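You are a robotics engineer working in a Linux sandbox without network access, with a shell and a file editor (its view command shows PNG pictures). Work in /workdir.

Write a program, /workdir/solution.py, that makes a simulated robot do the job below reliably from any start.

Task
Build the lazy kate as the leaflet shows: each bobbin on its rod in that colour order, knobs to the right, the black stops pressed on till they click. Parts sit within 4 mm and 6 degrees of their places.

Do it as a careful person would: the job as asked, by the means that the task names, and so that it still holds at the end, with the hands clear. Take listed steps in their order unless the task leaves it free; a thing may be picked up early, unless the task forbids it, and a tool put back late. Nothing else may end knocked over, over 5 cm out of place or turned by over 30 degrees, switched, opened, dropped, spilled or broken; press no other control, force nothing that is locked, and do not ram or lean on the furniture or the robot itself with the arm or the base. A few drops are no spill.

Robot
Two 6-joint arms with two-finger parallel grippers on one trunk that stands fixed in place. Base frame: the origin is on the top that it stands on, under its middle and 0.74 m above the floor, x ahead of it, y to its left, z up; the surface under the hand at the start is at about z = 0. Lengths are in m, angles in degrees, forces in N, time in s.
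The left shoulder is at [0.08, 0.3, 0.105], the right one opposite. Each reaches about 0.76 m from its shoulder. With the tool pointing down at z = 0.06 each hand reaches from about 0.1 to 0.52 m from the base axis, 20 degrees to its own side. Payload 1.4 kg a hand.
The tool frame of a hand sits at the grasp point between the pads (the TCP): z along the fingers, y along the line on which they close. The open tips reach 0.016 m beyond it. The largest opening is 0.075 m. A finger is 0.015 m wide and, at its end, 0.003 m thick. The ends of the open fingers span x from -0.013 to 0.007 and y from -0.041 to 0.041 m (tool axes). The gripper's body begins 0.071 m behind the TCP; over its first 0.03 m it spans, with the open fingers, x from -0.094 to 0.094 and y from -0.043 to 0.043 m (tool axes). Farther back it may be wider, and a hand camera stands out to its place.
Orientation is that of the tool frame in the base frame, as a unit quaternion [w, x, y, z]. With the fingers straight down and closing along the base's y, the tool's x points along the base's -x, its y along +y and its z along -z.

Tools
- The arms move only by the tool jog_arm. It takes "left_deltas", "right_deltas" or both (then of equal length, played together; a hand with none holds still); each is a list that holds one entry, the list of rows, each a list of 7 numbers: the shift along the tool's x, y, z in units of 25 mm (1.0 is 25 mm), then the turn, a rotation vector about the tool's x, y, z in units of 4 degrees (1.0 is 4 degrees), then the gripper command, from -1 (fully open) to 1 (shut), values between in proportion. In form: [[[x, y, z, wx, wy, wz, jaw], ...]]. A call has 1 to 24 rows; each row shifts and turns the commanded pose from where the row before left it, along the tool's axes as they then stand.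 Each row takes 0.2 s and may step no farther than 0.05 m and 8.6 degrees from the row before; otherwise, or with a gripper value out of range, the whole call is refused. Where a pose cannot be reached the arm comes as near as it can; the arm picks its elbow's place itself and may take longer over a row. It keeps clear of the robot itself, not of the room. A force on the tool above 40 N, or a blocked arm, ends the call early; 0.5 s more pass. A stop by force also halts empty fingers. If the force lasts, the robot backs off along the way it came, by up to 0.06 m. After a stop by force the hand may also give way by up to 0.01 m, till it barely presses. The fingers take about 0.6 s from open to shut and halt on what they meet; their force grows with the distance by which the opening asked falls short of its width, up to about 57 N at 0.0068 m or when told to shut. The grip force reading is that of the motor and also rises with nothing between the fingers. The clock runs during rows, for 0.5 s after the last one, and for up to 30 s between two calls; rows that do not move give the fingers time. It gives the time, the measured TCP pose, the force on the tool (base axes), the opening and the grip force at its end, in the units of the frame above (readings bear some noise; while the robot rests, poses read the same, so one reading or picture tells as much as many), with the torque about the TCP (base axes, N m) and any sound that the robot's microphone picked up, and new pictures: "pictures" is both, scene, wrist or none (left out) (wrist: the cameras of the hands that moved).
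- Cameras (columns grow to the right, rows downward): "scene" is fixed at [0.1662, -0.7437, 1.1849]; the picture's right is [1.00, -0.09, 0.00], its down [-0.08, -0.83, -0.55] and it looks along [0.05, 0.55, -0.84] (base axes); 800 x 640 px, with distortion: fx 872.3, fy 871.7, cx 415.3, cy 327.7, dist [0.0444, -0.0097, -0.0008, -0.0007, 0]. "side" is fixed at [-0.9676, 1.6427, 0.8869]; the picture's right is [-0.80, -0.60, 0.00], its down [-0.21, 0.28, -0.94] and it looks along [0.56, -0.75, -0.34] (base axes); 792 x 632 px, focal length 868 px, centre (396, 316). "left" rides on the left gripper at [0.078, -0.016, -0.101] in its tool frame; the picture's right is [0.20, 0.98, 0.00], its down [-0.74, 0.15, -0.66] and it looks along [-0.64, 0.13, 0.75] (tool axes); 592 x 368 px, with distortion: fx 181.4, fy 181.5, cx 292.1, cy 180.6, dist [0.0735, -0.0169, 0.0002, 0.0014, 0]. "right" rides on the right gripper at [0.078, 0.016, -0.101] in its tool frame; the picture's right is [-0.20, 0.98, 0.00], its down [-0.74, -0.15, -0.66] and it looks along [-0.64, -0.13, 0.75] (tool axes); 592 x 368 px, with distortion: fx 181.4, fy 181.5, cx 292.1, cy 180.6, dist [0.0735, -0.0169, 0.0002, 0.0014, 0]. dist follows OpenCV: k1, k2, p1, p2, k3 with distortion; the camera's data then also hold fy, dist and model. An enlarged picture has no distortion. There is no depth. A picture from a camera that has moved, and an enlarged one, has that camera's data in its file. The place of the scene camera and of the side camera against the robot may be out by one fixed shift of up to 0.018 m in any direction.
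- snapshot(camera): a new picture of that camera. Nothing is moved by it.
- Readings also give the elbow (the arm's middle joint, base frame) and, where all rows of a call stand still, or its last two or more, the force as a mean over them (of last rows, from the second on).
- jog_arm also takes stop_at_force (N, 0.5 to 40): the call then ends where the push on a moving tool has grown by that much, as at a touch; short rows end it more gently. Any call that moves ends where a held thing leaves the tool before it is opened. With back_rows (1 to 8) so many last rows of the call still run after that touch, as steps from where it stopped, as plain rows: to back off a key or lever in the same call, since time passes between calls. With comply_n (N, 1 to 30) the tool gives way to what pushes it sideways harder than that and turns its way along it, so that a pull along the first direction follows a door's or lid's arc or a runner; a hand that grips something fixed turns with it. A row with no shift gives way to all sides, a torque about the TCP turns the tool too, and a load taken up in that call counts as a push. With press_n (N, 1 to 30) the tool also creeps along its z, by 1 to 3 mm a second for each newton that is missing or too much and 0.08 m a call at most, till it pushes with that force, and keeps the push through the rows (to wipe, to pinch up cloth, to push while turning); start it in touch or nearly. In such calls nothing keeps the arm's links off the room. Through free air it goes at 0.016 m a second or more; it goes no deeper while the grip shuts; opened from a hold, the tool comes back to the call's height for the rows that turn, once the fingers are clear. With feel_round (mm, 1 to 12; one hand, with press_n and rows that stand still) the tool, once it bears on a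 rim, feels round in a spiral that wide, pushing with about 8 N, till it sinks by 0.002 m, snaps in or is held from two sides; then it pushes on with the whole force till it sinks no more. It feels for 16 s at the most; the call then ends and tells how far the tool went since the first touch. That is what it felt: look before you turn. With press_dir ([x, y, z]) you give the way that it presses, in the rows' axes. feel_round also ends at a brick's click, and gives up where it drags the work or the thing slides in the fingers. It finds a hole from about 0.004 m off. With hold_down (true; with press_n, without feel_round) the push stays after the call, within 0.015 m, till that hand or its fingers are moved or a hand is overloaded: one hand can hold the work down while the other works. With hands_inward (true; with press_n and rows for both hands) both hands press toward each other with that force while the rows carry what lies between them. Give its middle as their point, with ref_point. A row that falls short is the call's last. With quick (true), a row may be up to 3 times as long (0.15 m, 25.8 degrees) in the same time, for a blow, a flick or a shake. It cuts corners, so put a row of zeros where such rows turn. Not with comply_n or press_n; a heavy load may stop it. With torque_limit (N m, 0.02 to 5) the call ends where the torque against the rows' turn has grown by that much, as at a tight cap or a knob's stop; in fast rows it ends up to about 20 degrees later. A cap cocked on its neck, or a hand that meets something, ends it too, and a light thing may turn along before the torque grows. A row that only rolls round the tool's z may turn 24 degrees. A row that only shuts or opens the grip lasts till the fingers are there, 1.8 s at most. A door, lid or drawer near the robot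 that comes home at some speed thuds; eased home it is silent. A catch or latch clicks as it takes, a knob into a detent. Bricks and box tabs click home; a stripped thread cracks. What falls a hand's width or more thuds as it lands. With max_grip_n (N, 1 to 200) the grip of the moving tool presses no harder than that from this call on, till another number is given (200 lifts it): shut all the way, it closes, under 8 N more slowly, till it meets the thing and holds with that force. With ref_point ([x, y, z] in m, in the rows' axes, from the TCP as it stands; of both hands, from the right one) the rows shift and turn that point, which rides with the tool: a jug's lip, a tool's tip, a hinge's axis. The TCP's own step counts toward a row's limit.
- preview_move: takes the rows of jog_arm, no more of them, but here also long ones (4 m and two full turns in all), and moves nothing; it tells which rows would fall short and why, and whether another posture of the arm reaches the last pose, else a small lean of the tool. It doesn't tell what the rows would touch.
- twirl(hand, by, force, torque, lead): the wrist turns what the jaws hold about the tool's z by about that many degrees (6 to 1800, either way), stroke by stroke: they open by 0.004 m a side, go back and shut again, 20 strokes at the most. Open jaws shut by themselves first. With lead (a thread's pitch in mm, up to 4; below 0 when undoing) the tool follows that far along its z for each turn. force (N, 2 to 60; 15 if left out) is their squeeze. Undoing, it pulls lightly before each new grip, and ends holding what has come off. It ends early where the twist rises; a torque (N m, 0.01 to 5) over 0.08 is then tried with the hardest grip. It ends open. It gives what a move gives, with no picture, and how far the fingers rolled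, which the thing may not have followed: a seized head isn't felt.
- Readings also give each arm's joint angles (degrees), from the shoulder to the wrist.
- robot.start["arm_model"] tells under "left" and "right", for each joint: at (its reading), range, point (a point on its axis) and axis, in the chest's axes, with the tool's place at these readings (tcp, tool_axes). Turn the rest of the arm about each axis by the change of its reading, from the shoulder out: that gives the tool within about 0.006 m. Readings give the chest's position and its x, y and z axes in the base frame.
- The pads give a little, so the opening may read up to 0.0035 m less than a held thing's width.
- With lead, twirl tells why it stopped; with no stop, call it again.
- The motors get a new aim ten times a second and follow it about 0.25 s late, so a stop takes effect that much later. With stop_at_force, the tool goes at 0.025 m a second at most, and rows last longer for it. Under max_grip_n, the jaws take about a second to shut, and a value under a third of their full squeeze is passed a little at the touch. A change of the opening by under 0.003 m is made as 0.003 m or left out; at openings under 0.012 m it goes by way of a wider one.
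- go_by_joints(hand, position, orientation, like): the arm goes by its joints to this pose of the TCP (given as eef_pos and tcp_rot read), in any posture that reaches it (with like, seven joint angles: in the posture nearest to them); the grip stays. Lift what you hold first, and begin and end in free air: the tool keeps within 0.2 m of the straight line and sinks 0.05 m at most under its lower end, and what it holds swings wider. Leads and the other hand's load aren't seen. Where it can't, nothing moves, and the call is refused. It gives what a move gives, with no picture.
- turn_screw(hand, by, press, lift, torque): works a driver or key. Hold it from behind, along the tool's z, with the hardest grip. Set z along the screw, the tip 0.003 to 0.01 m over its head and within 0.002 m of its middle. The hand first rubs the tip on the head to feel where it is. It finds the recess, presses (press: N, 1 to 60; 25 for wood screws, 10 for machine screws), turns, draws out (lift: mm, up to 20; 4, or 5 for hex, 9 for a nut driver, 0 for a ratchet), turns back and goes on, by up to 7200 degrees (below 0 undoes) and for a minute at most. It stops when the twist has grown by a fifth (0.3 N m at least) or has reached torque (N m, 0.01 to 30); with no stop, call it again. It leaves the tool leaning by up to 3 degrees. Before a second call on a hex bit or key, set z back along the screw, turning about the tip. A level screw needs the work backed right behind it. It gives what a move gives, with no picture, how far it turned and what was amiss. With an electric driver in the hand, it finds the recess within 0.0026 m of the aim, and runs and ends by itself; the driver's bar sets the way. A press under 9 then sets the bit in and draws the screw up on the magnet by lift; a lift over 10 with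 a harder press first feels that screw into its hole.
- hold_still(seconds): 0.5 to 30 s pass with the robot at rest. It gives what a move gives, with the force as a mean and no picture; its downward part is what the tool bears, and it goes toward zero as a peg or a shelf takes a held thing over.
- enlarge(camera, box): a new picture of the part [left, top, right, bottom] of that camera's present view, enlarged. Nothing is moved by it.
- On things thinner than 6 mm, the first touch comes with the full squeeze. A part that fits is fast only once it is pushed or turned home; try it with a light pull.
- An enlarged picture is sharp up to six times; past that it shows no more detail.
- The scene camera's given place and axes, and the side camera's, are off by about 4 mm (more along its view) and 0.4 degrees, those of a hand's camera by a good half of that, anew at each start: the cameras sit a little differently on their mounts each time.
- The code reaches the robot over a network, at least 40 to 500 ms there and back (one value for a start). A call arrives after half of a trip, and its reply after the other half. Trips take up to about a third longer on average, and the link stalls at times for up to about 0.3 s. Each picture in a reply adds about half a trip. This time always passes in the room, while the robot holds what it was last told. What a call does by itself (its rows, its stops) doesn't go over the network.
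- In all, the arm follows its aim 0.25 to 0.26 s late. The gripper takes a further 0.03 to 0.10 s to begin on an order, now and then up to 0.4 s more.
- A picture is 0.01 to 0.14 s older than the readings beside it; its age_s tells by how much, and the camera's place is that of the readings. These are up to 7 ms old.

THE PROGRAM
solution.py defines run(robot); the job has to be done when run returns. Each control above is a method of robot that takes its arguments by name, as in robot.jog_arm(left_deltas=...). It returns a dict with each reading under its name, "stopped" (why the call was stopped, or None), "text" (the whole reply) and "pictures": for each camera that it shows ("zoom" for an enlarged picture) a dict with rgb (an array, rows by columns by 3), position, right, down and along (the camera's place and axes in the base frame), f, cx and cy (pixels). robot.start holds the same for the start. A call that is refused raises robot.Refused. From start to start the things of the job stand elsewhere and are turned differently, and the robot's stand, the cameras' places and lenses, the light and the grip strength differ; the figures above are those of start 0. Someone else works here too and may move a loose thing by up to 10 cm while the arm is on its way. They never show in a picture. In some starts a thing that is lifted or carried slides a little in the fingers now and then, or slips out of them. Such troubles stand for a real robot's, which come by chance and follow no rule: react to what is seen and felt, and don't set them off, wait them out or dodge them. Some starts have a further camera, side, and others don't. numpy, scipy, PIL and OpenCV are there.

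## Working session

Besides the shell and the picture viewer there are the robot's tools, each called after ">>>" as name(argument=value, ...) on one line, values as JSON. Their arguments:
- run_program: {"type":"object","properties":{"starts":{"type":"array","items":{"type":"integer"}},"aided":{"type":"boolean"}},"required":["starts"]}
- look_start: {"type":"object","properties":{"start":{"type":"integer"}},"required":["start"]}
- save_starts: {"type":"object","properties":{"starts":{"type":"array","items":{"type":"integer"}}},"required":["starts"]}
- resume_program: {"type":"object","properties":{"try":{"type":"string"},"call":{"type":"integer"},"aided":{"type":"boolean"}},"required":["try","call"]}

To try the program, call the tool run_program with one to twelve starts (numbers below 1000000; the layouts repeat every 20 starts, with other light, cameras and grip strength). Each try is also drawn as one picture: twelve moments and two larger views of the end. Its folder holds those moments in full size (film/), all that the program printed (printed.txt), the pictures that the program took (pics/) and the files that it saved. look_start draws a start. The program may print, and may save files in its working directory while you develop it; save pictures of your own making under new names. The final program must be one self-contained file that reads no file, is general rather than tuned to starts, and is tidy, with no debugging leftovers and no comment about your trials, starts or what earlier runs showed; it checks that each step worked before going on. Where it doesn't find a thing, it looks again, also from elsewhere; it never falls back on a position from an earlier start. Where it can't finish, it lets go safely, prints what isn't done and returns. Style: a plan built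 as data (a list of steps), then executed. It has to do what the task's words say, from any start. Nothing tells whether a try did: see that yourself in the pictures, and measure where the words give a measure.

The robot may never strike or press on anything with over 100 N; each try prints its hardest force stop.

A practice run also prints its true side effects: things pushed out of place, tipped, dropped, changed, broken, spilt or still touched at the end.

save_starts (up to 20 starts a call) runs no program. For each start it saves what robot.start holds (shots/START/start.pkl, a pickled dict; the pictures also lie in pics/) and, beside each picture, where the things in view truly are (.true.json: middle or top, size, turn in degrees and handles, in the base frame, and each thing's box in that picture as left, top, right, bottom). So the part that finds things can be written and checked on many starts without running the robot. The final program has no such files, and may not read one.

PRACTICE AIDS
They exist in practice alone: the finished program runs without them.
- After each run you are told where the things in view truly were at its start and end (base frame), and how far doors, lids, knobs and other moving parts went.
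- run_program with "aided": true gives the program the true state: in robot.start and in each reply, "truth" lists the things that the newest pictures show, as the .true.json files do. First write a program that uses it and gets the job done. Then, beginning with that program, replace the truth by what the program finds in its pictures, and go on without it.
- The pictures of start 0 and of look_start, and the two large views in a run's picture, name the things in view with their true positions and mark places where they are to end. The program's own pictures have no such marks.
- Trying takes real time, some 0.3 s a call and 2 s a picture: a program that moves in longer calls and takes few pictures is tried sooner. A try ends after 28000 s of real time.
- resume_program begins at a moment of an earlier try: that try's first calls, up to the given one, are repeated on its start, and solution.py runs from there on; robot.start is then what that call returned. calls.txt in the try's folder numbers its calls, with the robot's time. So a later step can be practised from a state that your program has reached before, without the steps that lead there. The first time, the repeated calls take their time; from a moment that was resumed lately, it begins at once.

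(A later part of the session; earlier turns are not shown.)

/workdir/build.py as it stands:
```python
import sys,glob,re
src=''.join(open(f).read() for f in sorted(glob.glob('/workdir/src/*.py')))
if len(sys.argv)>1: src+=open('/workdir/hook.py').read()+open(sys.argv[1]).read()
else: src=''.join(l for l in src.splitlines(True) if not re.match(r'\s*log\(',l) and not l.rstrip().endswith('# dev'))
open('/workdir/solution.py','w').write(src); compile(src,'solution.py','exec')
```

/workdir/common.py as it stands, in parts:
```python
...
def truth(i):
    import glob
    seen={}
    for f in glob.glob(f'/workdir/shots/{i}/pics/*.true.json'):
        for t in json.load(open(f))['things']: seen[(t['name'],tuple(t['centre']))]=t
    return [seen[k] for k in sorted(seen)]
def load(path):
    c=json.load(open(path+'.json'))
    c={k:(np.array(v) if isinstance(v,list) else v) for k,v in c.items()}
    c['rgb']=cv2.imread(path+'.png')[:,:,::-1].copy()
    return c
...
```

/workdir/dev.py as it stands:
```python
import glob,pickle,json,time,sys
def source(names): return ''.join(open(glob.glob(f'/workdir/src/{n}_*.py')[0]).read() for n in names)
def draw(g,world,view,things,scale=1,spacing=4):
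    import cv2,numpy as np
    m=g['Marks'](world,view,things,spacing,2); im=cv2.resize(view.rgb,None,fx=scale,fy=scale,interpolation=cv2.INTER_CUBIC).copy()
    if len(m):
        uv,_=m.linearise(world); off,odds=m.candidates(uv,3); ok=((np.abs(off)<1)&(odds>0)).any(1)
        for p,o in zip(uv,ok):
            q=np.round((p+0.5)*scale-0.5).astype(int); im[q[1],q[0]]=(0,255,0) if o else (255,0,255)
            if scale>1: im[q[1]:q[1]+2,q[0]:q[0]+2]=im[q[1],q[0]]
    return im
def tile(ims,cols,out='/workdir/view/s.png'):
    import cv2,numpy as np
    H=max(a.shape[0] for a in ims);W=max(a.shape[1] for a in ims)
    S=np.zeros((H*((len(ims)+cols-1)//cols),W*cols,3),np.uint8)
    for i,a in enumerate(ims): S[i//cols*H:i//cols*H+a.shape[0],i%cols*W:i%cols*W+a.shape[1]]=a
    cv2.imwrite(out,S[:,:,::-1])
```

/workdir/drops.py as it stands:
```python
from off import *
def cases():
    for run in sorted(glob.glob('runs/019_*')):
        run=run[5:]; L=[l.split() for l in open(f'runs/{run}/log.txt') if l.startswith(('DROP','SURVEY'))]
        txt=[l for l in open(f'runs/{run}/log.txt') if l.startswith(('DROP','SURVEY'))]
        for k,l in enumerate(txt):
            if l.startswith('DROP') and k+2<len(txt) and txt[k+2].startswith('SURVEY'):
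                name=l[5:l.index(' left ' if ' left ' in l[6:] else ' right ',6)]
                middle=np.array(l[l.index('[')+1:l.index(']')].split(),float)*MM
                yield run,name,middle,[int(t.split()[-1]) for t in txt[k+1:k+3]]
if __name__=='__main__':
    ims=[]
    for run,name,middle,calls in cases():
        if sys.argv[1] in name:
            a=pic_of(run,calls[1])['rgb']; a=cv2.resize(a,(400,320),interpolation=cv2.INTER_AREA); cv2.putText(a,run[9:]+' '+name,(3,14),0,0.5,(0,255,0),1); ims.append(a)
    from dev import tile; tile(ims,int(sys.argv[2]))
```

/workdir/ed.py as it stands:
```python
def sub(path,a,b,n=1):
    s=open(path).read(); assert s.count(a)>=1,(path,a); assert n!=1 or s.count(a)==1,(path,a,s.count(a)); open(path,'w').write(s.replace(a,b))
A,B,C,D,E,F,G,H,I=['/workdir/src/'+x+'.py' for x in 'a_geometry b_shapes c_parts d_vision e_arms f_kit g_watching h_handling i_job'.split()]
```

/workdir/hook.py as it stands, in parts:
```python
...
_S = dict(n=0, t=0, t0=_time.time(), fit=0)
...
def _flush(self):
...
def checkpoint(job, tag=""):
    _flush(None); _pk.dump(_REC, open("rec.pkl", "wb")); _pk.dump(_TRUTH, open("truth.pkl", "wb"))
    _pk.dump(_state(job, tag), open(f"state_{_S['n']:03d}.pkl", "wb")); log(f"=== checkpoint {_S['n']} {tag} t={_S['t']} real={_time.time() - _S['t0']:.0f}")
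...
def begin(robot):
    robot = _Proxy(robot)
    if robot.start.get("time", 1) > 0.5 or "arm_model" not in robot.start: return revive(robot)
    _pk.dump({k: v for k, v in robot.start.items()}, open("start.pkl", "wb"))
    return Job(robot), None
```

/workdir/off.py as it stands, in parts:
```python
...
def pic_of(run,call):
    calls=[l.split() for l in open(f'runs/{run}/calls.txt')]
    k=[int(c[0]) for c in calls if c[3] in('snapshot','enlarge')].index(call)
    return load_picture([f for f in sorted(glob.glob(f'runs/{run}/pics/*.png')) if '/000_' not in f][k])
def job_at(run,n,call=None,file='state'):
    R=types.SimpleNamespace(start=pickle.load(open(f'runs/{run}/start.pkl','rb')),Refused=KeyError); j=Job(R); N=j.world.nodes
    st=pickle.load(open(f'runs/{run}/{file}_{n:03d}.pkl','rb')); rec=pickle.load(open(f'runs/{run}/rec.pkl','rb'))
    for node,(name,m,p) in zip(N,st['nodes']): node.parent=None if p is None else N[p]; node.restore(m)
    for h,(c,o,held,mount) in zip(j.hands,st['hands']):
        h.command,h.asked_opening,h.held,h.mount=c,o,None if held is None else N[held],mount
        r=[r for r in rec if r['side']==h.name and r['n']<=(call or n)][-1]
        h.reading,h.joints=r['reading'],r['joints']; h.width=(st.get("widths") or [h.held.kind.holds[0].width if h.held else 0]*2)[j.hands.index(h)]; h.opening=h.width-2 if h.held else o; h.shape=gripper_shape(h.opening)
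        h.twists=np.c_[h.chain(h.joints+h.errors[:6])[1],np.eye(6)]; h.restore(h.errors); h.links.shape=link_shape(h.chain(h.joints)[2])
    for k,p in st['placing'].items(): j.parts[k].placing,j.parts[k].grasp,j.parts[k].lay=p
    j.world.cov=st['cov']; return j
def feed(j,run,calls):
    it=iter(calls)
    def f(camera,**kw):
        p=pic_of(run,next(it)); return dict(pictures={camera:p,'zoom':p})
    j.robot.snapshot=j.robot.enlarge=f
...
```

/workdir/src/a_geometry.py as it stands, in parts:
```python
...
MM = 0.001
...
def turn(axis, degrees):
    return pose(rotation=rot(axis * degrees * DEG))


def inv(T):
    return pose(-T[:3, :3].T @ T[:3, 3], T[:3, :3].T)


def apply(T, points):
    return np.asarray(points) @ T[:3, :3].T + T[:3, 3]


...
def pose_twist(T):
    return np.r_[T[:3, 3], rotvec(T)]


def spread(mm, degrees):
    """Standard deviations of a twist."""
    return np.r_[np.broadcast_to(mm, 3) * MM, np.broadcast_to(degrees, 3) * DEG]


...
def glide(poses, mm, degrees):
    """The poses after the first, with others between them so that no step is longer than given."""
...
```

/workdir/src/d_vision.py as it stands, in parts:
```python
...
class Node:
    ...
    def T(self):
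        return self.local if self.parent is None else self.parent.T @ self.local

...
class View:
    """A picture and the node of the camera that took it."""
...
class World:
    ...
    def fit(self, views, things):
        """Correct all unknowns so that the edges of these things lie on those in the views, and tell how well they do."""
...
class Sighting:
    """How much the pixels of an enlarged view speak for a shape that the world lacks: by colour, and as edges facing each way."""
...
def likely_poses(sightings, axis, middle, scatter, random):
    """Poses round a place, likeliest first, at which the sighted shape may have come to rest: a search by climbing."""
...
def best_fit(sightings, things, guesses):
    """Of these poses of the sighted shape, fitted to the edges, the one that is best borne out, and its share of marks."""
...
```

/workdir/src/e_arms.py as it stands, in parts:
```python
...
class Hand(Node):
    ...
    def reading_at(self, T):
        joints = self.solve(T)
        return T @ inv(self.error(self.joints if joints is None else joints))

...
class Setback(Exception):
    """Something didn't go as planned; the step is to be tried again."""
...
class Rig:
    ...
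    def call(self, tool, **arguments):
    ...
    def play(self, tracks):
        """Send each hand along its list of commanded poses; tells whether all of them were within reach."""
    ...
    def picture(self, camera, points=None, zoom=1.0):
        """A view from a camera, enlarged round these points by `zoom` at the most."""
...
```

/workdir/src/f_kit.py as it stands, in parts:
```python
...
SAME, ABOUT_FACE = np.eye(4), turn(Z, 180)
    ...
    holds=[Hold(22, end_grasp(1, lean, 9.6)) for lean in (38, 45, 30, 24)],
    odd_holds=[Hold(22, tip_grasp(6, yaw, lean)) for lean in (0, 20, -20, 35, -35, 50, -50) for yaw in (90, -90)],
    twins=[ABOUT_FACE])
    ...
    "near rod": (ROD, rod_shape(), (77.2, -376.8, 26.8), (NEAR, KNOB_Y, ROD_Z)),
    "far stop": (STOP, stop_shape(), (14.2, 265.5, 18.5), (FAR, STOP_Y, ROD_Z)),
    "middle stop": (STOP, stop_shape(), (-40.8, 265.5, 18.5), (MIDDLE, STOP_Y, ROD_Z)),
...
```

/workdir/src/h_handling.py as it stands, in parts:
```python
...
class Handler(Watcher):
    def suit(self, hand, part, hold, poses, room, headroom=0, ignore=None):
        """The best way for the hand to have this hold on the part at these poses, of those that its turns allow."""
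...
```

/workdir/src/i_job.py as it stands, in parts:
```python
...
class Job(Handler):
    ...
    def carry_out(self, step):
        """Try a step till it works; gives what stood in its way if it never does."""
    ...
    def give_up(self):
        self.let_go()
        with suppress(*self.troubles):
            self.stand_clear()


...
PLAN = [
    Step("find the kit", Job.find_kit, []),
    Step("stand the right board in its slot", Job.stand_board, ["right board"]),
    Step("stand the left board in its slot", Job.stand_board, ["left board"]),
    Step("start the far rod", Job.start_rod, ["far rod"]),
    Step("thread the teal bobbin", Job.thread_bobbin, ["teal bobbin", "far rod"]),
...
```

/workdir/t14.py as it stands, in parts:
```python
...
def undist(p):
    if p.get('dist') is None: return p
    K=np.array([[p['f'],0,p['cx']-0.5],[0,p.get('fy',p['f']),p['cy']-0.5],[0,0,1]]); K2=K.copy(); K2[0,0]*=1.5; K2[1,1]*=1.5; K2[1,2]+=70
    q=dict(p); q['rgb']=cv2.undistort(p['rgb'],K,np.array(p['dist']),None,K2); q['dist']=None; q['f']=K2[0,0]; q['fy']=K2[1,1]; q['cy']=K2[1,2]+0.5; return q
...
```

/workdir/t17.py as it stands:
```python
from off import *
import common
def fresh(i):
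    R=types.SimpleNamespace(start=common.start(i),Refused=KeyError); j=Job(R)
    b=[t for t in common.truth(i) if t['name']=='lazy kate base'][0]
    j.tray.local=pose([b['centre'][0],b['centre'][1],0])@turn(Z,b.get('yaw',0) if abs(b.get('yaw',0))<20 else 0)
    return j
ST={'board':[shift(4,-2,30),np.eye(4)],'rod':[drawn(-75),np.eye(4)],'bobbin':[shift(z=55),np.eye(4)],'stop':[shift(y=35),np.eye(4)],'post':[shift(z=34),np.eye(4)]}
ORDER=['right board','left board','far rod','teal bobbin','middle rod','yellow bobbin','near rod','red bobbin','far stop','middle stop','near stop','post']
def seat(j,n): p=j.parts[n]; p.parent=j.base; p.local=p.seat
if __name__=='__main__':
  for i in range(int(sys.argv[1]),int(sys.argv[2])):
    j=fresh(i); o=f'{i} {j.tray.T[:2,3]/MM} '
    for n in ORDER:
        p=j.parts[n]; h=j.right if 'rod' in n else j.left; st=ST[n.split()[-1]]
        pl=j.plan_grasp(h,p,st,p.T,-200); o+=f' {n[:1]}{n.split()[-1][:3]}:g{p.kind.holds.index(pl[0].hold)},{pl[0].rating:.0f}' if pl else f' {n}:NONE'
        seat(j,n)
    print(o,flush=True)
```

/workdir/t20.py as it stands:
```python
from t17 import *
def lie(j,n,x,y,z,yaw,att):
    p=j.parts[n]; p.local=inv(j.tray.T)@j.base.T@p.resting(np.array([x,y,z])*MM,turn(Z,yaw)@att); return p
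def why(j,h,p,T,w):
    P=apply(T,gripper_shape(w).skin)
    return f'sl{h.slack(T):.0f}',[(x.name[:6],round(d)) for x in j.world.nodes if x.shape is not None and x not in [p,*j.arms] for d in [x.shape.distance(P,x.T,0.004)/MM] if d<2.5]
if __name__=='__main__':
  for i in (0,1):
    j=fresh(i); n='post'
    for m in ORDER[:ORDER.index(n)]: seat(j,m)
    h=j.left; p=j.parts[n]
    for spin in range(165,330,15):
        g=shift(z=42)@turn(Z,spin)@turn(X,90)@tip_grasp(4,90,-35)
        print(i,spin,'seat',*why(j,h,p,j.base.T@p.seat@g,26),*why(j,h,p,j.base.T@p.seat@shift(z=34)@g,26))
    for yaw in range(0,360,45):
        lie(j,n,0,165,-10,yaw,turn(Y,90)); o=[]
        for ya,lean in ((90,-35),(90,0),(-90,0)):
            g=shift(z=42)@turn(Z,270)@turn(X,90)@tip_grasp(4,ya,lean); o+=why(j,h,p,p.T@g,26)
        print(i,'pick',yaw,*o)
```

```bash
cd /workdir; export OMP_NUM_THREADS=1 OPENBLAS_NUM_THREADS=1
cat > t21.py <<'E'
from t20 import *
j=fresh(0); n='far stop'
for m in ORDER[:ORDER.index(n)]: seat(j,m)
h=j.left; j.right.held=j.parts['far rod']
for a in (89,-89):
    p=lie(j,n,0,232,-10,0,turn(X,a))
    for k,hold in enumerate(p.kind.odd_holds):
        t=j.suit(h,p,hold,[p.T],3,30)
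        if t.rating>-60: print(a,k,round(t.rating),(p.T@t.grasp)[:3,2].round(2).tolist(),why(j,h,p,p.T@t.grasp,36))
for yaw in range(0,360,30):
    p=lie(j,n,0,97,-10,yaw,SAME)
    print(yaw,[round(j.suit(h,p,hold,[p.T],3,30).rating) for hold in p.kind.odd_holds])
E
python3 t21.py
```

```text
89 8 -27 [0.71, 0.4, -0.58] ('sl23', [('tray', -3)])
89 12 11 [0.22, 0.59, -0.78] ('sl14', [])
89 13 6 [0.0, 0.63, -0.78] ('sl17', [('tray', 2)])
-89 7 -26 [0.14, -0.8, -0.59] ('sl23', [('tray', -3)])
-89 10 -15 [-0.0, 0.66, -0.75] ('sl16', [('tray', 0)])
-89 11 12 [0.0, -0.63, -0.78] ('sl23', [])
0 [-27, -41, -109, -102, 7, 12, -118, -100, 12, 12, -128, -111, -63, -6]
30 [-114, -41, -121, -100, -103, 2, -130, -116, -111, 12, -142, -142, -120, 12]
60 [-127, -18, -115, -102, -155, 2, -130, -123, -173, 12, -138, -190, -164, 7]
90 [-188, -1, -147, -14, -210, 2, -128, -104, -217, 2, -142, -125, -218, -13]
120 [-236, 2, -193, 12, -106, -2, -130, 8, -67, -18, -129, -103, -167, -37]
150 [-39, 12, 2, 12, -104, -9, 12, 12, -108, -99, 10, -63, -104, -109]
180 [-41, -27, 12, 7, -102, -109, 12, 12, -100, -118, -6, -63, -111, -128]
210 [-41, -114, 2, -103, -100, -121, 12, -111, -116, -130, 12, -120, -142, -142]
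240 [-18, -127, 2, -155, -102, -115, 12, -173, -123, -130, 7, -164, -190, -138]
270 [-1, -188, 2, -210, -14, -147, 2, -217, -104, -128, -13, -218, -125, -142]
300 [2, -236, -2, -106, 12, -193, -18, -67, 8, -130, -37, -167, -103, -129]
330 [12, -39, -9, -104, 12, 2, -99, -108, 12, 12, -109, -104, -63, 10]
```

```bash
cd /workdir; export OMP_NUM_THREADS=1 OPENBLAS_NUM_THREADS=1
python3 - <<'E'
from ed import *
sub(F,"for lean in (0, 20, -20, 35, -35, 50, -50) for yaw","for lean in (0, 20, -20, 35, -35, 45, -45, 52, -52) for yaw")
# old states have no mast node
sub('off.py',"N=j.world.nodes\n","N=j.world.nodes; ALL=N\n")
sub('off.py',"    for node,(name,m,p) in zip(N,st['nodes'])","    if not any(x[0]=='mast' for x in st['nodes']): N=[x for x in N if x.name!='mast']\n    for node,(name,m,p) in zip(N,st['nodes'])")
E
cat > t22.py <<'E'
from drops import *
from t14 import undist
from dev import tile
ims=[]
for run,name,middle,calls in cases():
    if not any(a in name for a in sys.argv[2:]): continue
    try:
        S=[]; t0=time.time()
        for c in calls:
            j=job_at(run,c,file='looks/look'); part=j.parts[name]; h=j.right if 'rod' in name else j.left
            feed(j,run,[c-1,c]); j.views=[j.picture(h.camera),j.picture(j.scene)]; j.world.fit(j.views,j.things)
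            S.append(Sighting(j.world,View(undist(pic_of(run,c-1)),h.camera),part.shape))
        S.append(Sighting(j.world,View(pic_of(run,c),j.scene),part.shape))
    except FileNotFoundError as e: continue
    t1=time.time(); G=likely_poses(S,part.kind.axis,middle,70,j.world.random); t2=time.time()
    log=lambda *a: 0
    import off; off.log=lambda *a:0
    T,sh=best_fit(S,j.things,G[:8]); T,sh=best_fit(S,j.things,[T@w for w in (SAME,*part.kind.twins)])
    tr=pickle.load(open(f'runs/{run}/truth.pkl','rb')); last=name.split()[-1]
    X_=[x for k in (calls[0]-1,calls[0],calls[1]-1,calls[1]) for x in tr.get(k,[]) if x['name'].endswith(last) and 'kit' not in x['name']]
    o=''
    for P in (G[0],T):
        if not X_: break
        c=apply(P,part.shape.middle); x=min(X_,key=lambda x:np.linalg.norm(x['centre']-c))
        o+=f" | d={np.linalg.norm(x['centre']-c)/MM:.0f} tilt {np.degrees(np.arccos(P[2,2 if not part.round else 1])):.0f}/{x['tilt']}"
    print(run,name,f'{t1-t0:.0f}+{t2-t1:.0f}+{time.time()-t2:.0f}s',o,f'share {sh:.2f}',flush=True)
E
(timeout 570 python3 t22.py a board > o1.txt 2>&1 &); timeout 560 python3 t22.py b stop post rod bobbin > o2.txt 2>&1; cat o1.txt o2.txt
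```

```text
019_start122 right board 6+11+4s  | d=7 tilt 115/114 | d=7 tilt 114/114 share 0.79
019_start122 left board 3+13+5s  | d=10 tilt 179/0 | d=9 tilt 0/0 share 0.59
019_start123 right board 4+11+4s  | d=4 tilt 111/113 | d=3 tilt 114/113 share 0.55
019_start123 left board 3+9+4s  | d=8 tilt 62/119 | d=3 tilt 119/119 share 0.75
019_start125 right board 5+9+4s  | d=6 tilt 114/65 | d=5 tilt 65/65 share 0.73
019_start125 left board 3+11+6s  | d=6 tilt 178/1 | d=6 tilt 1/1 share 0.68
019_start126 right board 5+11+3s  | d=27 tilt 35/68 | d=39 tilt 36/68 share 0.29
019_start129 right board 4+9+3s  | d=11 tilt 178/4 | d=8 tilt 3/4 share 0.65
019_start129 left board 3+9+4s  | d=5 tilt 93/90 | d=12 tilt 90/90 share 0.69
019_start130 right board 4+9+3s  | d=54 tilt 170/25 | d=61 tilt 25/25 share 0.57
019_start130 left board 4+8+4s  | d=21 tilt 135/63 | d=11 tilt 140/59 share 0.39
019_start131 right board 4+8+4s  | d=2 tilt 178/0 | d=3 tilt 0/0 share 0.55
019_start131 left board 3+9+4s  | d=4 tilt 179/0 | d=3 tilt 0/0 share 0.88
019_start133 right board 5+10+3s  | d=12 tilt 2/0 | d=12 tilt 0/0 share 0.84
019_start134 left board 3+8+2s  | d=12 tilt 90/90 | d=7 tilt 90/90 share 0.54
019_start122 far rod 4+7+2s  | d=7 tilt 99/102 | d=7 tilt 103/102 share 0.80
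019_start122 teal bobbin 5+10+3s  | d=9 tilt 91/90 | d=8 tilt 91/90 share 0.71
019_start122 post 5+11+1s  | d=11 tilt 84/78 | d=94 tilt 90/78 share 0.48
019_start123 far rod 5+7+4s  | d=3 tilt 81/79 | d=3 tilt 78/79 share 0.81
019_start123 teal bobbin 7+9+2s  | d=4 tilt 90/90 | d=5 tilt 90/90 share 0.78
019_start123 far stop 5+9+1s  | d=9 tilt 97/89 | d=6 tilt 79/89 share 0.44
019_start125 far rod 5+7+3s  | d=4 tilt 83/82 | d=5 tilt 81/82 share 0.83
019_start125 far stop 6+11+1s  | d=6 tilt 84/90 | d=7 tilt 82/90 share 0.62
019_start125 post 6+9+2s  | d=8 tilt 92/90 | d=8 tilt 90/90 share 0.60
019_start126 far rod 4+6+3s  | d=12 tilt 77/73 | d=9 tilt 73/73 share 0.84
019_start126 post 5+9+1s  | d=123 tilt 68/101 | d=205 tilt 93/101 share 0.33
019_start126 teal bobbin 4+7+2s  | d=10 tilt 86/97 | d=11 tilt 97/97 share 0.47
019_start129 far rod 3+6+3s  | d=6 tilt 85/83 | d=7 tilt 83/83 share 0.74
019_start129 teal bobbin 3+10+2s  | d=10 tilt 91/90 | d=9 tilt 90/90 share 0.80
019_start129 far stop 3+9+1s  | d=30 tilt 97/90 | d=29 tilt 92/90 share 0.45
019_start130 far rod 4+7+4s  | d=14 tilt 87/88 | d=13 tilt 88/88 share 0.86
019_start130 teal bobbin 5+8+2s  | d=10 tilt 103/107 | d=12 tilt 106/107 share 0.57
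019_start130 far stop 4+7+1s  | d=9 tilt 101/90 | d=11 tilt 6/90 share 0.51
019_start131 far rod 3+5+3s  | d=12 tilt 91/79 | d=5 tilt 80/79 share 0.64
019_start131 teal bobbin 5+7+2s  | d=5 tilt 102/104 | d=4 tilt 76/104 share 0.70
019_start131 far stop 2+7+1s  | d=5 tilt 178/0 | d=4 tilt 0/0 share 0.83
019_start133 far rod 3+5+2s  | d=7 tilt 80/79 | d=8 tilt 78/79 share 0.82
019_start133 post 3+8+1s  | d=110 tilt 86/90 | d=109 tilt 89/90 share 0.61
019_start133 far stop 3+7+1s  | d=13 tilt 86/90 | d=13 tilt 99/90 share 0.53
019_start134 far rod 4+6+2s  | d=9 tilt 92/90 | d=7 tilt 70/69 share 0.79
019_start134 teal bobbin 4+8+2s  | d=13 tilt 99/109 | d=7 tilt 109/109 share 0.82
019_start134 post 5+11+2s  | d=6 tilt 2/0 | d=6 tilt 1/0 share 0.70
```

```bash
cd /workdir; export OMP_NUM_THREADS=1 OPENBLAS_NUM_THREADS=1
cat > harness.py <<'E'
def drop_in_travel(j, name, share):
    """The fingers open for a moment part way along the next carry of this part."""
    route = j.route
    def once(hand, goal):
        path = route(hand, goal)
        if hand.held and hand.held.name == name:
            del j.route
            k = max(int(len(path) * share), 1)
            track = glide([hand.command] + [hand.reading_at(T) for T in path[:k + 2]], 28, 8)
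            if len(track) > 20: j.play({hand: track[:-8]}); track = track[-8:]
            rows = [[*(pose_twist(inv(A) @ B) / spread(25, 4)).tolist(), 1 if i < len(track) - 3 else 1 - 2 * (hand.width + 16) / 75] for i, (A, B) in enumerate(zip([hand.command] + track, track))]
            j.call("jog_arm", **{hand.name + "_deltas": [rows]}); hand.command = track[-1]
            log("MISCHIEF drop", name, _S["n"], hand.held.T[:3, 3] / MM, round(share, 2))
            j.call("jog_arm", **{hand.name + "_deltas": [[[0, 0, 0, 0, 0, 0, 1]] * 4]})
            raise Setback("dropped")
        return path
    j.route = once
def rng():
    return np.random.default_rng(int(abs(float(_pk.load(open("start.pkl", "rb"))["pictures"]["scene"]["position"][0])) * 1e4))
def drive(robot, steps, mischief):
    import traceback
    j, tag = begin(robot)
    first = 0 if tag is None else int(tag.split()[0]) + 1
    plan = mischief(j, rng())
    for k in steps:
        if k < first: continue
        try:
            if k in plan: drop_in_travel(j, *plan[k])
            if j.carry_out(PLAN[k]):
                checkpoint(j, f"{k - 1} failed"); j.give_up(); print("NOT DONE from", PLAN[k].label); _flush(None); return
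        except Exception as e:
            log("FAILED", k, traceback.format_exc()); print("failed", k, e); checkpoint(j, f"{k - 1} crashed"); return
        checkpoint(j, f"{k} {PLAN[k].label}")
    print("built")
E
cat harness.py > x8.py; cat >> x8.py <<'E'
def run(robot):
    drive(robot, range(3), lambda j, r: {1: ("right board", r.uniform(0.1, 1)), 2: ("left board", r.uniform(0.1, 0.9))})
E
python3 build.py x8.py; python3 fake.py 1 | cut -c1-170
```

```text
start 1 [0.265, -0.045, 0.018]
   find_kit [] {'left': array([ 3., 12.]), 'right': array([ 3., 12.])} cpu 2.2 sim 14 calls 4 pics 6
   stand_board ['right board:g0,r12,12', ('push slack', 'left', 18)] {'left': array([9., 6.]), 'right': array([18., 14.])} cpu 4.2 sim 46 calls 17 pics 20
   stand_board ['left board:g0,r12,12', ('push slack', 'left', 30)] {'left': array([9., 6.]), 'right': array([26., 14.])} cpu 4.5 sim 80 calls 31 pics 34
   start_rod ['far rod:g3,r-40,11', (34, 'right', [('surroundings', -5)])] {'right': array([ 5., -5.]), 'left': array([16., 14.])} cpu 2.7 sim 101 calls 40 pics 44
   thread_bobbin ['teal bobbin:g0,r12,12', ('threaded', 30)] {'left': array([16.,  3.]), 'right': array([17., 14.])} cpu 2.9 sim 126 calls 52 pics 57
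   push_home [] {'left': array([33., 11.]), 'right': array([10., -1.])} cpu 1.1 sim 138 calls 59 pics 63
   start_rod ['middle rod:g4,r-31,11'] {'right': array([ 2., -1.]), 'left': array([17., 14.])} cpu 3.7 sim 162 calls 68 pics 73
   thread_bobbin ['yellow bobbin:g0,r12,12', ('threaded', 10)] {'left': array([17.,  6.]), 'right': array([27., 14.])} cpu 2.8 sim 186 calls 80 pics 86
   push_home [] {'left': array([40., 12.]), 'right': array([27., -1.])} cpu 1.1 sim 198 calls 87 pics 92
   start_rod ['near rod:g4,r2,11'] {'right': array([2., 4.]), 'left': array([15., 14.])} cpu 2.6 sim 218 calls 95 pics 102
   thread_bobbin ['red bobbin:g0,r12,12', ('threaded', 10)] {'left': array([15.,  6.]), 'right': array([23., 14.])} cpu 2.8 sim 244 calls 107 pics 115
   push_home [] {'left': array([42., 12.]), 'right': array([27., -1.])} cpu 1.1 sim 256 calls 114 pics 121
   press_stop ['far rod:g1,r-12,12', 'far stop:g0,r12,11', ('push slack', 'left', 54), ('push slack', 'right', 44)] {'right': array([24., -1.]), 'left': array([19.,  2.])
   press_stop ['middle rod:g1,r-12,12', 'middle stop:g0,r12,12', ('push slack', 'left', 52), ('push slack', 'right', 49)] {'right': array([27., -1.]), 'left': array([13.,
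   press_stop ['near rod:g1,r-12,12', 'near stop:g0,r12,12', ('push slack', 'left', 44), ('push slack', 'right', 47)] {'right': array([29., -1.]), 'left': array([6., 2.])
   plant_post ['post:g0,r12,12', ('push slack', 'left', 43)] {'left': array([8., 6.]), 'right': array([10., 10.])} cpu 4.0 sim 370 calls 182 pics 169
   look_over [] {'left': array([29., 10.]), 'right': array([ 4., 14.])} cpu 1.2 sim 376 calls 184 pics 171
```

>>> run_program(starts=[122,123,125,126,129,130], aided=true)

```text
start 122: the program ran to its end; ended at 301 s after 125 calls; force stops 0; side effects: none; picture: runs/020_start122/film.png
truly, at the start (base frame, m): kate side board middle [0.317, 0.34, 0.039], turned -90.0 degrees; kate side board middle [0.317, 0.4, 0.039], turned -90.0 degrees; red plying bobbin middle [0.411, 0.17, 0.035], turned 0.0 degrees; bobbin rod middle [0.242, -0.308, 0.027], turned -178.0 degrees; yellow plying bobbin middle [0.231, 0.17, 0.035], turned 0.0 degrees; bobbin rod middle [0.317, -0.308, 0.027], turned -178.0 degrees; teal plying bobbin middle [0.321, 0.17, 0.035], turned 0.0 degrees; bobbin rod middle [0.392, -0.308, 0.027], turned -178.0 degrees; yarn guide post middle [0.407, 0.27, 0.054], turned -90.0 degrees; rod stop middle [0.219, 0.27, 0.019], turned 0.0 degrees; rod stop middle [0.274, 0.27, 0.019], turned 0.0 degrees; rod stop middle [0.329, 0.27, 0.019], turned 0.0 degrees; cream napkin middle [0.327, -0.542, 0.022], its own corners [[0.408, -0.472, 0.001], [0.369, -0.593, 0.001], [0.342, -0.657, 0.001], [0.297, -0.487, 0.045]], 24% lying open; yellow t-shirt middle [0.286, 0.58, 0.032], its own corners (two of the hem, then the upper outer ends) [[0.29, 0.501, 0.001], [0.282, 0.573, 0.001], [0.384, 0.629, 0.001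], [0.209, 0.525, 0.001]], the middle of its top edge [0.308, 0.664, 0.005], 20% lying open; lazy kate base middle [0.315, 0.005, 0.018], turned -90.0 degrees; lazy kate kit board middle [0.317, 0.005, 0.014], turned -90.0 degrees
truly, at the end (base frame, m): kate side board middle [0.326, -0.045, 0.047], turned -90.0 degrees; kate side board middle [0.36, 0.085, 0.03], turned 90.0 degrees; red plying bobbin middle [0.411, 0.17, 0.035], turned 0.0 degrees; bobbin rod middle [0.24, -0.307, 0.027], turned 179.0 degrees; yellow plying bobbin middle [0.231, 0.17, 0.035], turned 0.0 degrees; bobbin rod middle [0.315, -0.307, 0.027], turned 179.0 degrees; teal plying bobbin middle [0.321, 0.17, 0.035], turned 0.0 degrees; bobbin rod middle [0.39, -0.307, 0.027], turned 179.0 degrees; yarn guide post middle [0.407, 0.27, 0.054], turned -90.0 degrees; rod stop middle [0.219, 0.27, 0.019], turned 0.0 degrees; rod stop middle [0.274, 0.27, 0.019], turned 0.0 degrees; rod stop middle [0.329, 0.27, 0.019], turned 0.0 degrees; lazy kate base middle [0.315, 0.006, 0.018], turned -90.0 degrees; lazy kate kit board middle [0.317, 0.005, 0.014], turned -90.0 degrees; cream napkin middle [0.327, -0.542, 0.022], its own corners [[0.408, -0.472, 0.001], [0.369, -0.593, 0.001], [0.342, -0.657, 0.001], [0.297, -0.487, 0.045]], 24% lying open; lazy kate leaflet middle [0.616, -0.02, 0.133], turned -91.0 degrees
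stand the right board in its slot: dropped
stand the left board in its slot: dropped
stand the left board in its slot: the left board lies where the fingers can't get at it
stand the left board in its slot: the left board lies where the fingers can't get at it
stand the left board in its slot: the left board lies where the fingers can't get at it
stand the left board in its slot: the left board lies where the fingers can't get at it
NOT DONE from stand the left board in its slot

start 123: the program ran to its end; ended at 361 s after 163 calls; force stops 0; side effects: none; picture: runs/020_start123/film.png
truly, at the start (base frame, m): kate side board middle [0.267, 0.29, 0.039], turned -90.0 degrees; kate side board middle [0.267, 0.35, 0.039], turned -90.0 degrees; red plying bobbin middle [0.361, 0.12, 0.035], turned 0.0 degrees; bobbin rod middle [0.192, -0.358, 0.027], turned -178.0 degrees; yellow plying bobbin middle [0.181, 0.12, 0.035], turned 0.0 degrees; bobbin rod middle [0.267, -0.358, 0.027], turned -178.0 degrees; teal plying bobbin middle [0.271, 0.12, 0.035], turned 0.0 degrees; bobbin rod middle [0.342, -0.358, 0.027], turned -178.0 degrees; yarn guide post middle [0.357, 0.22, 0.054], turned -90.0 degrees; rod stop middle [0.169, 0.22, 0.019], turned 0.0 degrees; rod stop middle [0.224, 0.22, 0.019], turned 0.0 degrees; rod stop middle [0.279, 0.22, 0.019], turned 0.0 degrees; lazy kate leaflet middle [0.545, -0.043, 0.133], turned -94.0 degrees; yellow t-shirt middle [0.236, 0.53, 0.032], its own corners (two of the hem, then the upper outer ends) [[0.24, 0.451, 0.001], [0.232, 0.523, 0.001], [0.334, 0.579, 0.001], [0.159, 0.475, 0.001]], the middle of its top edge [0.258, 0.614, 0.005], 20% lying open; lazy kate base middle [0.265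, -0.045, 0.018], turned -90.0 degrees; lazy kate kit board middle [0.267, -0.045, 0.014], turned -90.0 degrees
truly, at the end (base frame, m): kate side board middle [0.276, -0.096, 0.047], turned -90.0 degrees; kate side board middle [0.276, 0.006, 0.047], turned -90.0 degrees; red plying bobbin middle [0.357, 0.103, 0.035], turned -6.0 degrees; bobbin rod middle [0.19, -0.357, 0.027], turned 179.0 degrees; yellow plying bobbin middle [0.181, 0.12, 0.035], turned 0.0 degrees; bobbin rod middle [0.265, -0.357, 0.027], turned 179.0 degrees; teal plying bobbin middle [0.271, 0.12, 0.035], turned 0.0 degrees; bobbin rod middle [0.34, -0.357, 0.027], turned 179.0 degrees; yarn guide post middle [0.362, 0.225, 0.054], turned -75.0 degrees; rod stop middle [0.169, 0.22, 0.019], turned -1.0 degrees; rod stop middle [0.194, 0.21, 0.019], turned -167.0 degrees; rod stop middle [0.279, 0.225, 0.019], turned -1.0 degrees; lazy kate base middle [0.264, -0.045, 0.018], turned -90.0 degrees; lazy kate kit board middle [0.267, -0.045, 0.014], turned -90.0 degrees; lazy kate leaflet middle [0.545, -0.043, 0.133], turned -94.0 degrees; cream napkin middle [0.277, -0.592, 0.022], its own corners [[0.358, -0.522, 0.001], [0.319, -0.643, 0.001], [0.292, -0.707, 0.001], [0.247, -0.537, 0.045]], 24% lying open
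stand the right board in its slot: dropped
stand the left board in its slot: dropped
built

start 125: the program ran to its end; ended at 382 s after 156 calls; force stops 0; side effects: none; picture: runs/020_start125/film.png
truly, at the start (base frame, m): kate side board middle [0.317, 0.34, 0.039], turned -90.0 degrees; kate side board middle [0.317, 0.4, 0.039], turned -90.0 degrees; red plying bobbin middle [0.411, 0.17, 0.035], turned 0.0 degrees; bobbin rod middle [0.242, -0.308, 0.027], turned -178.0 degrees; yellow plying bobbin middle [0.231, 0.17, 0.035], turned 0.0 degrees; bobbin rod middle [0.317, -0.308, 0.027], turned -178.0 degrees; teal plying bobbin middle [0.321, 0.17, 0.035], turned 0.0 degrees; bobbin rod middle [0.392, -0.308, 0.027], turned -178.0 degrees; yarn guide post middle [0.407, 0.27, 0.054], turned -90.0 degrees; rod stop middle [0.219, 0.27, 0.019], turned 0.0 degrees; rod stop middle [0.274, 0.27, 0.019], turned 0.0 degrees; rod stop middle [0.329, 0.27, 0.019], turned 0.0 degrees; cream napkin middle [0.327, -0.542, 0.022], its own corners [[0.408, -0.472, 0.001], [0.369, -0.593, 0.001], [0.342, -0.657, 0.001], [0.297, -0.487, 0.045]], 24% lying open; yellow t-shirt middle [0.286, 0.58, 0.032], its own corners (two of the hem, then the upper outer ends) [[0.29, 0.501, 0.001], [0.282, 0.573, 0.001], [0.384, 0.629, 0.001], [0.209, 0.525, 0.001]], the middle of its top edge [0.308, 0.664, 0.005], 20% lying open; lazy kate base middle [0.315, 0.005, 0.018], turned -90.0 degrees; lazy kate kit board middle [0.317, 0.005, 0.014], turned -90.0 degrees
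truly, at the end (base frame, m): kate side board middle [0.326, -0.046, 0.047], turned -90.0 degrees; kate side board middle [0.326, 0.056, 0.047], turned -90.0 degrees; red plying bobbin middle [0.411, 0.17, 0.035], turned 0.0 degrees; bobbin rod middle [0.24, -0.308, 0.027], turned 179.0 degrees; yellow plying bobbin middle [0.231, 0.17, 0.035], turned 0.0 degrees; bobbin rod middle [0.315, -0.308, 0.027], turned 179.0 degrees; teal plying bobbin middle [0.321, 0.17, 0.035], turned 0.0 degrees; bobbin rod middle [0.39, -0.308, 0.027], turned 179.0 degrees; yarn guide post middle [0.412, 0.275, 0.054], turned -76.0 degrees; rod stop middle [0.219, 0.27, 0.019], turned 0.0 degrees; rod stop middle [0.274, 0.27, 0.019], turned 0.0 degrees; rod stop middle [0.329, 0.27, 0.019], turned 0.0 degrees; lazy kate base middle [0.315, 0.005, 0.018], turned -90.0 degrees; lazy kate kit board middle [0.317, 0.005, 0.014], turned -90.0 degrees; lazy kate leaflet middle [0.619, 0.002, 0.133], turned -84.0 degrees; cream napkin middle [0.327, -0.542, 0.022], its own corners [[0.408, -0.472, 0.001], [0.369, -0.593, 0.001], [0.342, -0.657, 0.001], [0.297, -0.487, 0.045]], 24% lying open
stand the right board in its slot: dropped
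stand the left board in its slot: dropped
built

start 126: the program ran to its end; ended at 155 s after 53 calls; force stops 0; side effects: none; picture: runs/020_start126/film.png
truly, at the start (base frame, m): kate side board middle [0.267, 0.29, 0.039], turned -90.0 degrees; kate side board middle [0.267, 0.35, 0.039], turned -90.0 degrees; red plying bobbin middle [0.361, 0.12, 0.035], turned 0.0 degrees; bobbin rod middle [0.192, -0.358, 0.027], turned -178.0 degrees; yellow plying bobbin middle [0.181, 0.12, 0.035], turned 0.0 degrees; bobbin rod middle [0.267, -0.358, 0.027], turned -178.0 degrees; teal plying bobbin middle [0.271, 0.12, 0.035], turned 0.0 degrees; bobbin rod middle [0.342, -0.358, 0.027], turned -178.0 degrees; yarn guide post middle [0.357, 0.22, 0.054], turned -90.0 degrees; rod stop middle [0.169, 0.22, 0.019], turned 0.0 degrees; rod stop middle [0.224, 0.22, 0.019], turned 0.0 degrees; rod stop middle [0.279, 0.22, 0.019], turned 0.0 degrees; lazy kate leaflet middle [0.535, -0.134, 0.133], turned -92.0 degrees; yellow t-shirt middle [0.236, 0.53, 0.032], its own corners (two of the hem, then the upper outer ends) [[0.24, 0.451, 0.001], [0.232, 0.523, 0.001], [0.334, 0.579, 0.001], [0.159, 0.475, 0.001]], the middle of its top edge [0.258, 0.614, 0.005], 20% lying open; lazy kate base middle [0.265, -0.045, 0.018], turned -90.0 degrees; lazy kate kit board middle [0.267, -0.045, 0.014], turned -90.0 degrees
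truly, at the end (base frame, m): kate side board middle [0.334, 0.046, 0.026], turned -90.0 degrees; kate side board middle [0.267, 0.35, 0.039], turned -90.0 degrees; red plying bobbin middle [0.36, 0.123, 0.035], turned 1.0 degrees; bobbin rod middle [0.19, -0.357, 0.027], turned 179.0 degrees; yellow plying bobbin middle [0.181, 0.12, 0.035], turned 0.0 degrees; bobbin rod middle [0.265, -0.357, 0.027], turned 179.0 degrees; teal plying bobbin middle [0.27, 0.127, 0.034], turned -1.0 degrees; bobbin rod middle [0.34, -0.357, 0.027], turned 179.0 degrees; yarn guide post middle [0.357, 0.22, 0.054], turned -90.0 degrees; rod stop middle [0.169, 0.22, 0.019], turned 0.0 degrees; rod stop middle [0.224, 0.22, 0.019], turned 0.0 degrees; rod stop middle [0.279, 0.22, 0.019], turned 0.0 degrees; lazy kate base middle [0.265, -0.045, 0.018], turned -90.0 degrees; lazy kate kit board middle [0.267, -0.045, 0.014], turned -90.0 degrees; lazy kate leaflet middle [0.535, -0.134, 0.133], turned -92.0 degrees; cream napkin middle [0.277, -0.592, 0.022], its own corners [[0.358, -0.522, 0.001], [0.319, -0.643, 0.001], [0.292, -0.707, 0.001], [0.247, -0.537, 0.045]], 24% lying open
stand the right board in its slot: dropped
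stand the right board in its slot: the right board lies where the fingers can't get at it
stand the right board in its slot: the right board lies where the fingers can't get at it
stand the right board in its slot: the right board lies where the fingers can't get at it
stand the right board in its slot: the right board lies where the fingers can't get at it
NOT DONE from stand the right board in its slot

start 129: the program ran to its end; ended at 448 s after 221 calls; force stops 0; side effects: none; picture: runs/020_start129/film.png
truly, at the start (base frame, m): kate side board middle [0.317, 0.44, 0.039], turned -90.0 degrees; kate side board middle [0.317, 0.5, 0.039], turned -90.0 degrees; red plying bobbin middle [0.411, 0.27, 0.035], turned 0.0 degrees; bobbin rod middle [0.242, -0.208, 0.027], turned -178.0 degrees; yellow plying bobbin middle [0.231, 0.27, 0.035], turned 0.0 degrees; bobbin rod middle [0.317, -0.208, 0.027], turned -178.0 degrees; teal plying bobbin middle [0.321, 0.27, 0.035], turned 0.0 degrees; bobbin rod middle [0.392, -0.208, 0.027], turned -178.0 degrees; yarn guide post middle [0.407, 0.37, 0.054], turned -90.0 degrees; rod stop middle [0.219, 0.37, 0.019], turned 0.0 degrees; rod stop middle [0.274, 0.37, 0.019], turned 0.0 degrees; rod stop middle [0.329, 0.37, 0.019], turned 0.0 degrees; cream napkin middle [0.327, -0.442, 0.022], its own corners [[0.408, -0.372, 0.001], [0.369, -0.493, 0.001], [0.342, -0.557, 0.001], [0.297, -0.387, 0.045]], 24% lying open; lazy kate base middle [0.315, 0.105, 0.018], turned -90.0 degrees; lazy kate kit board middle [0.317, 0.105, 0.014], turned -90.0 degrees; lazy kate leaflet middle [0.615, 0.065, 0.133], turned -101.0 degrees
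truly, at the end (base frame, m): kate side board middle [0.327, 0.054, 0.047], turned -90.0 degrees; kate side board middle [0.284, -0.023, 0.039], turned -91.0 degrees; red plying bobbin middle [0.411, 0.27, 0.035], turned 0.0 degrees; bobbin rod middle [0.24, -0.207, 0.027], turned 179.0 degrees; yellow plying bobbin middle [0.231, 0.27, 0.035], turned 0.0 degrees; bobbin rod middle [0.315, -0.207, 0.027], turned 179.0 degrees; teal plying bobbin middle [0.321, 0.27, 0.035], turned 0.0 degrees; bobbin rod middle [0.39, -0.207, 0.027], turned 179.0 degrees; yarn guide post middle [0.41, 0.375, 0.054], turned -75.0 degrees; rod stop middle [0.219, 0.37, 0.019], turned 0.0 degrees; rod stop middle [0.274, 0.37, 0.019], turned 0.0 degrees; rod stop middle [0.329, 0.37, 0.019], turned 0.0 degrees; lazy kate base middle [0.315, 0.105, 0.018], turned -90.0 degrees; lazy kate kit board middle [0.317, 0.105, 0.014], turned -90.0 degrees; cream napkin middle [0.327, -0.442, 0.022], its own corners [[0.408, -0.372, 0.001], [0.369, -0.493, 0.001], [0.342, -0.557, 0.001], [0.297, -0.387, 0.045]], 24% lying open; lazy kate leaflet middle [0.615, 0.065, 0.133], turned -101.0 degrees
stand the right board in its slot: dropped
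stand the left board in its slot: dropped
stand the left board in its slot: the right hand can't reach its goal
stand the left board in its slot: the right hand can't reach its goal
stand the left board in its slot: the right hand can't reach its goal
stand the left board in its slot: the right hand can't reach its goal
NOT DONE from stand the left board in its slot

start 130: the program ran to its end; ended at 146 s after 50 calls; force stops 0; side effects: none; picture: runs/020_start130/film.png
truly, at the start (base frame, m): kate side board middle [0.317, 0.29, 0.039], turned -90.0 degrees; kate side board middle [0.317, 0.35, 0.039], turned -90.0 degrees; red plying bobbin middle [0.411, 0.12, 0.035], turned 0.0 degrees; bobbin rod middle [0.242, -0.358, 0.027], turned -178.0 degrees; yellow plying bobbin middle [0.231, 0.12, 0.035], turned 0.0 degrees; bobbin rod middle [0.317, -0.358, 0.027], turned -178.0 degrees; teal plying bobbin middle [0.321, 0.12, 0.035], turned 0.0 degrees; bobbin rod middle [0.392, -0.358, 0.027], turned -178.0 degrees; yarn guide post middle [0.407, 0.22, 0.054], turned -90.0 degrees; rod stop middle [0.219, 0.22, 0.019], turned 0.0 degrees; rod stop middle [0.274, 0.22, 0.019], turned 0.0 degrees; rod stop middle [0.329, 0.22, 0.019], turned 0.0 degrees; yellow t-shirt middle [0.286, 0.53, 0.032], its own corners (two of the hem, then the upper outer ends) [[0.29, 0.451, 0.001], [0.282, 0.523, 0.001], [0.384, 0.579, 0.001], [0.209, 0.475, 0.001]], the middle of its top edge [0.308, 0.614, 0.005], 20% lying open; lazy kate base middle [0.315, -0.045, 0.018], turned -90.0 degrees; lazy kate leaflet middle [0.585, -0.071, 0.133], turned -91.0 degrees; lazy kate kit board middle [0.317, -0.045, 0.014], turned -90.0 degrees
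truly, at the end (base frame, m): kate side board middle [0.421, 0.183, 0.037], turned -90.0 degrees; kate side board middle [0.317, 0.35, 0.039], turned -90.0 degrees; red plying bobbin middle [0.411, 0.119, 0.035], turned -1.0 degrees; bobbin rod middle [0.24, -0.357, 0.027], turned 179.0 degrees; yellow plying bobbin middle [0.231, 0.12, 0.035], turned 0.0 degrees; bobbin rod middle [0.315, -0.357, 0.027], turned 179.0 degrees; teal plying bobbin middle [0.321, 0.12, 0.035], turned 0.0 degrees; bobbin rod middle [0.39, -0.357, 0.027], turned 179.0 degrees; yarn guide post middle [0.411, 0.217, 0.054], turned -88.0 degrees; rod stop middle [0.219, 0.22, 0.019], turned 0.0 degrees; rod stop middle [0.274, 0.22, 0.019], turned 0.0 degrees; rod stop middle [0.345, 0.263, 0.019], turned -179.0 degrees; lazy kate base middle [0.315, -0.045, 0.018], turned -90.0 degrees; lazy kate kit board middle [0.317, -0.045, 0.014], turned -90.0 degrees; lazy kate leaflet middle [0.585, -0.071, 0.133], turned -91.0 degrees; cream napkin middle [0.327, -0.592, 0.022], its own corners [[0.408, -0.522, 0.001], [0.369, -0.643, 0.001], [0.342, -0.707, 0.001], [0.297, -0.537, 0.045]], 24% lying open
stand the right board in its slot: dropped
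stand the right board in its slot: the right board lies where the fingers can't get at it
stand the right board in its slot: the right board lies where the fingers can't get at it
stand the right board in its slot: the right board lies where the fingers can't get at it
stand the right board in its slot: the right board lies where the fingers can't get at it
NOT DONE from stand the right board in its slot
```

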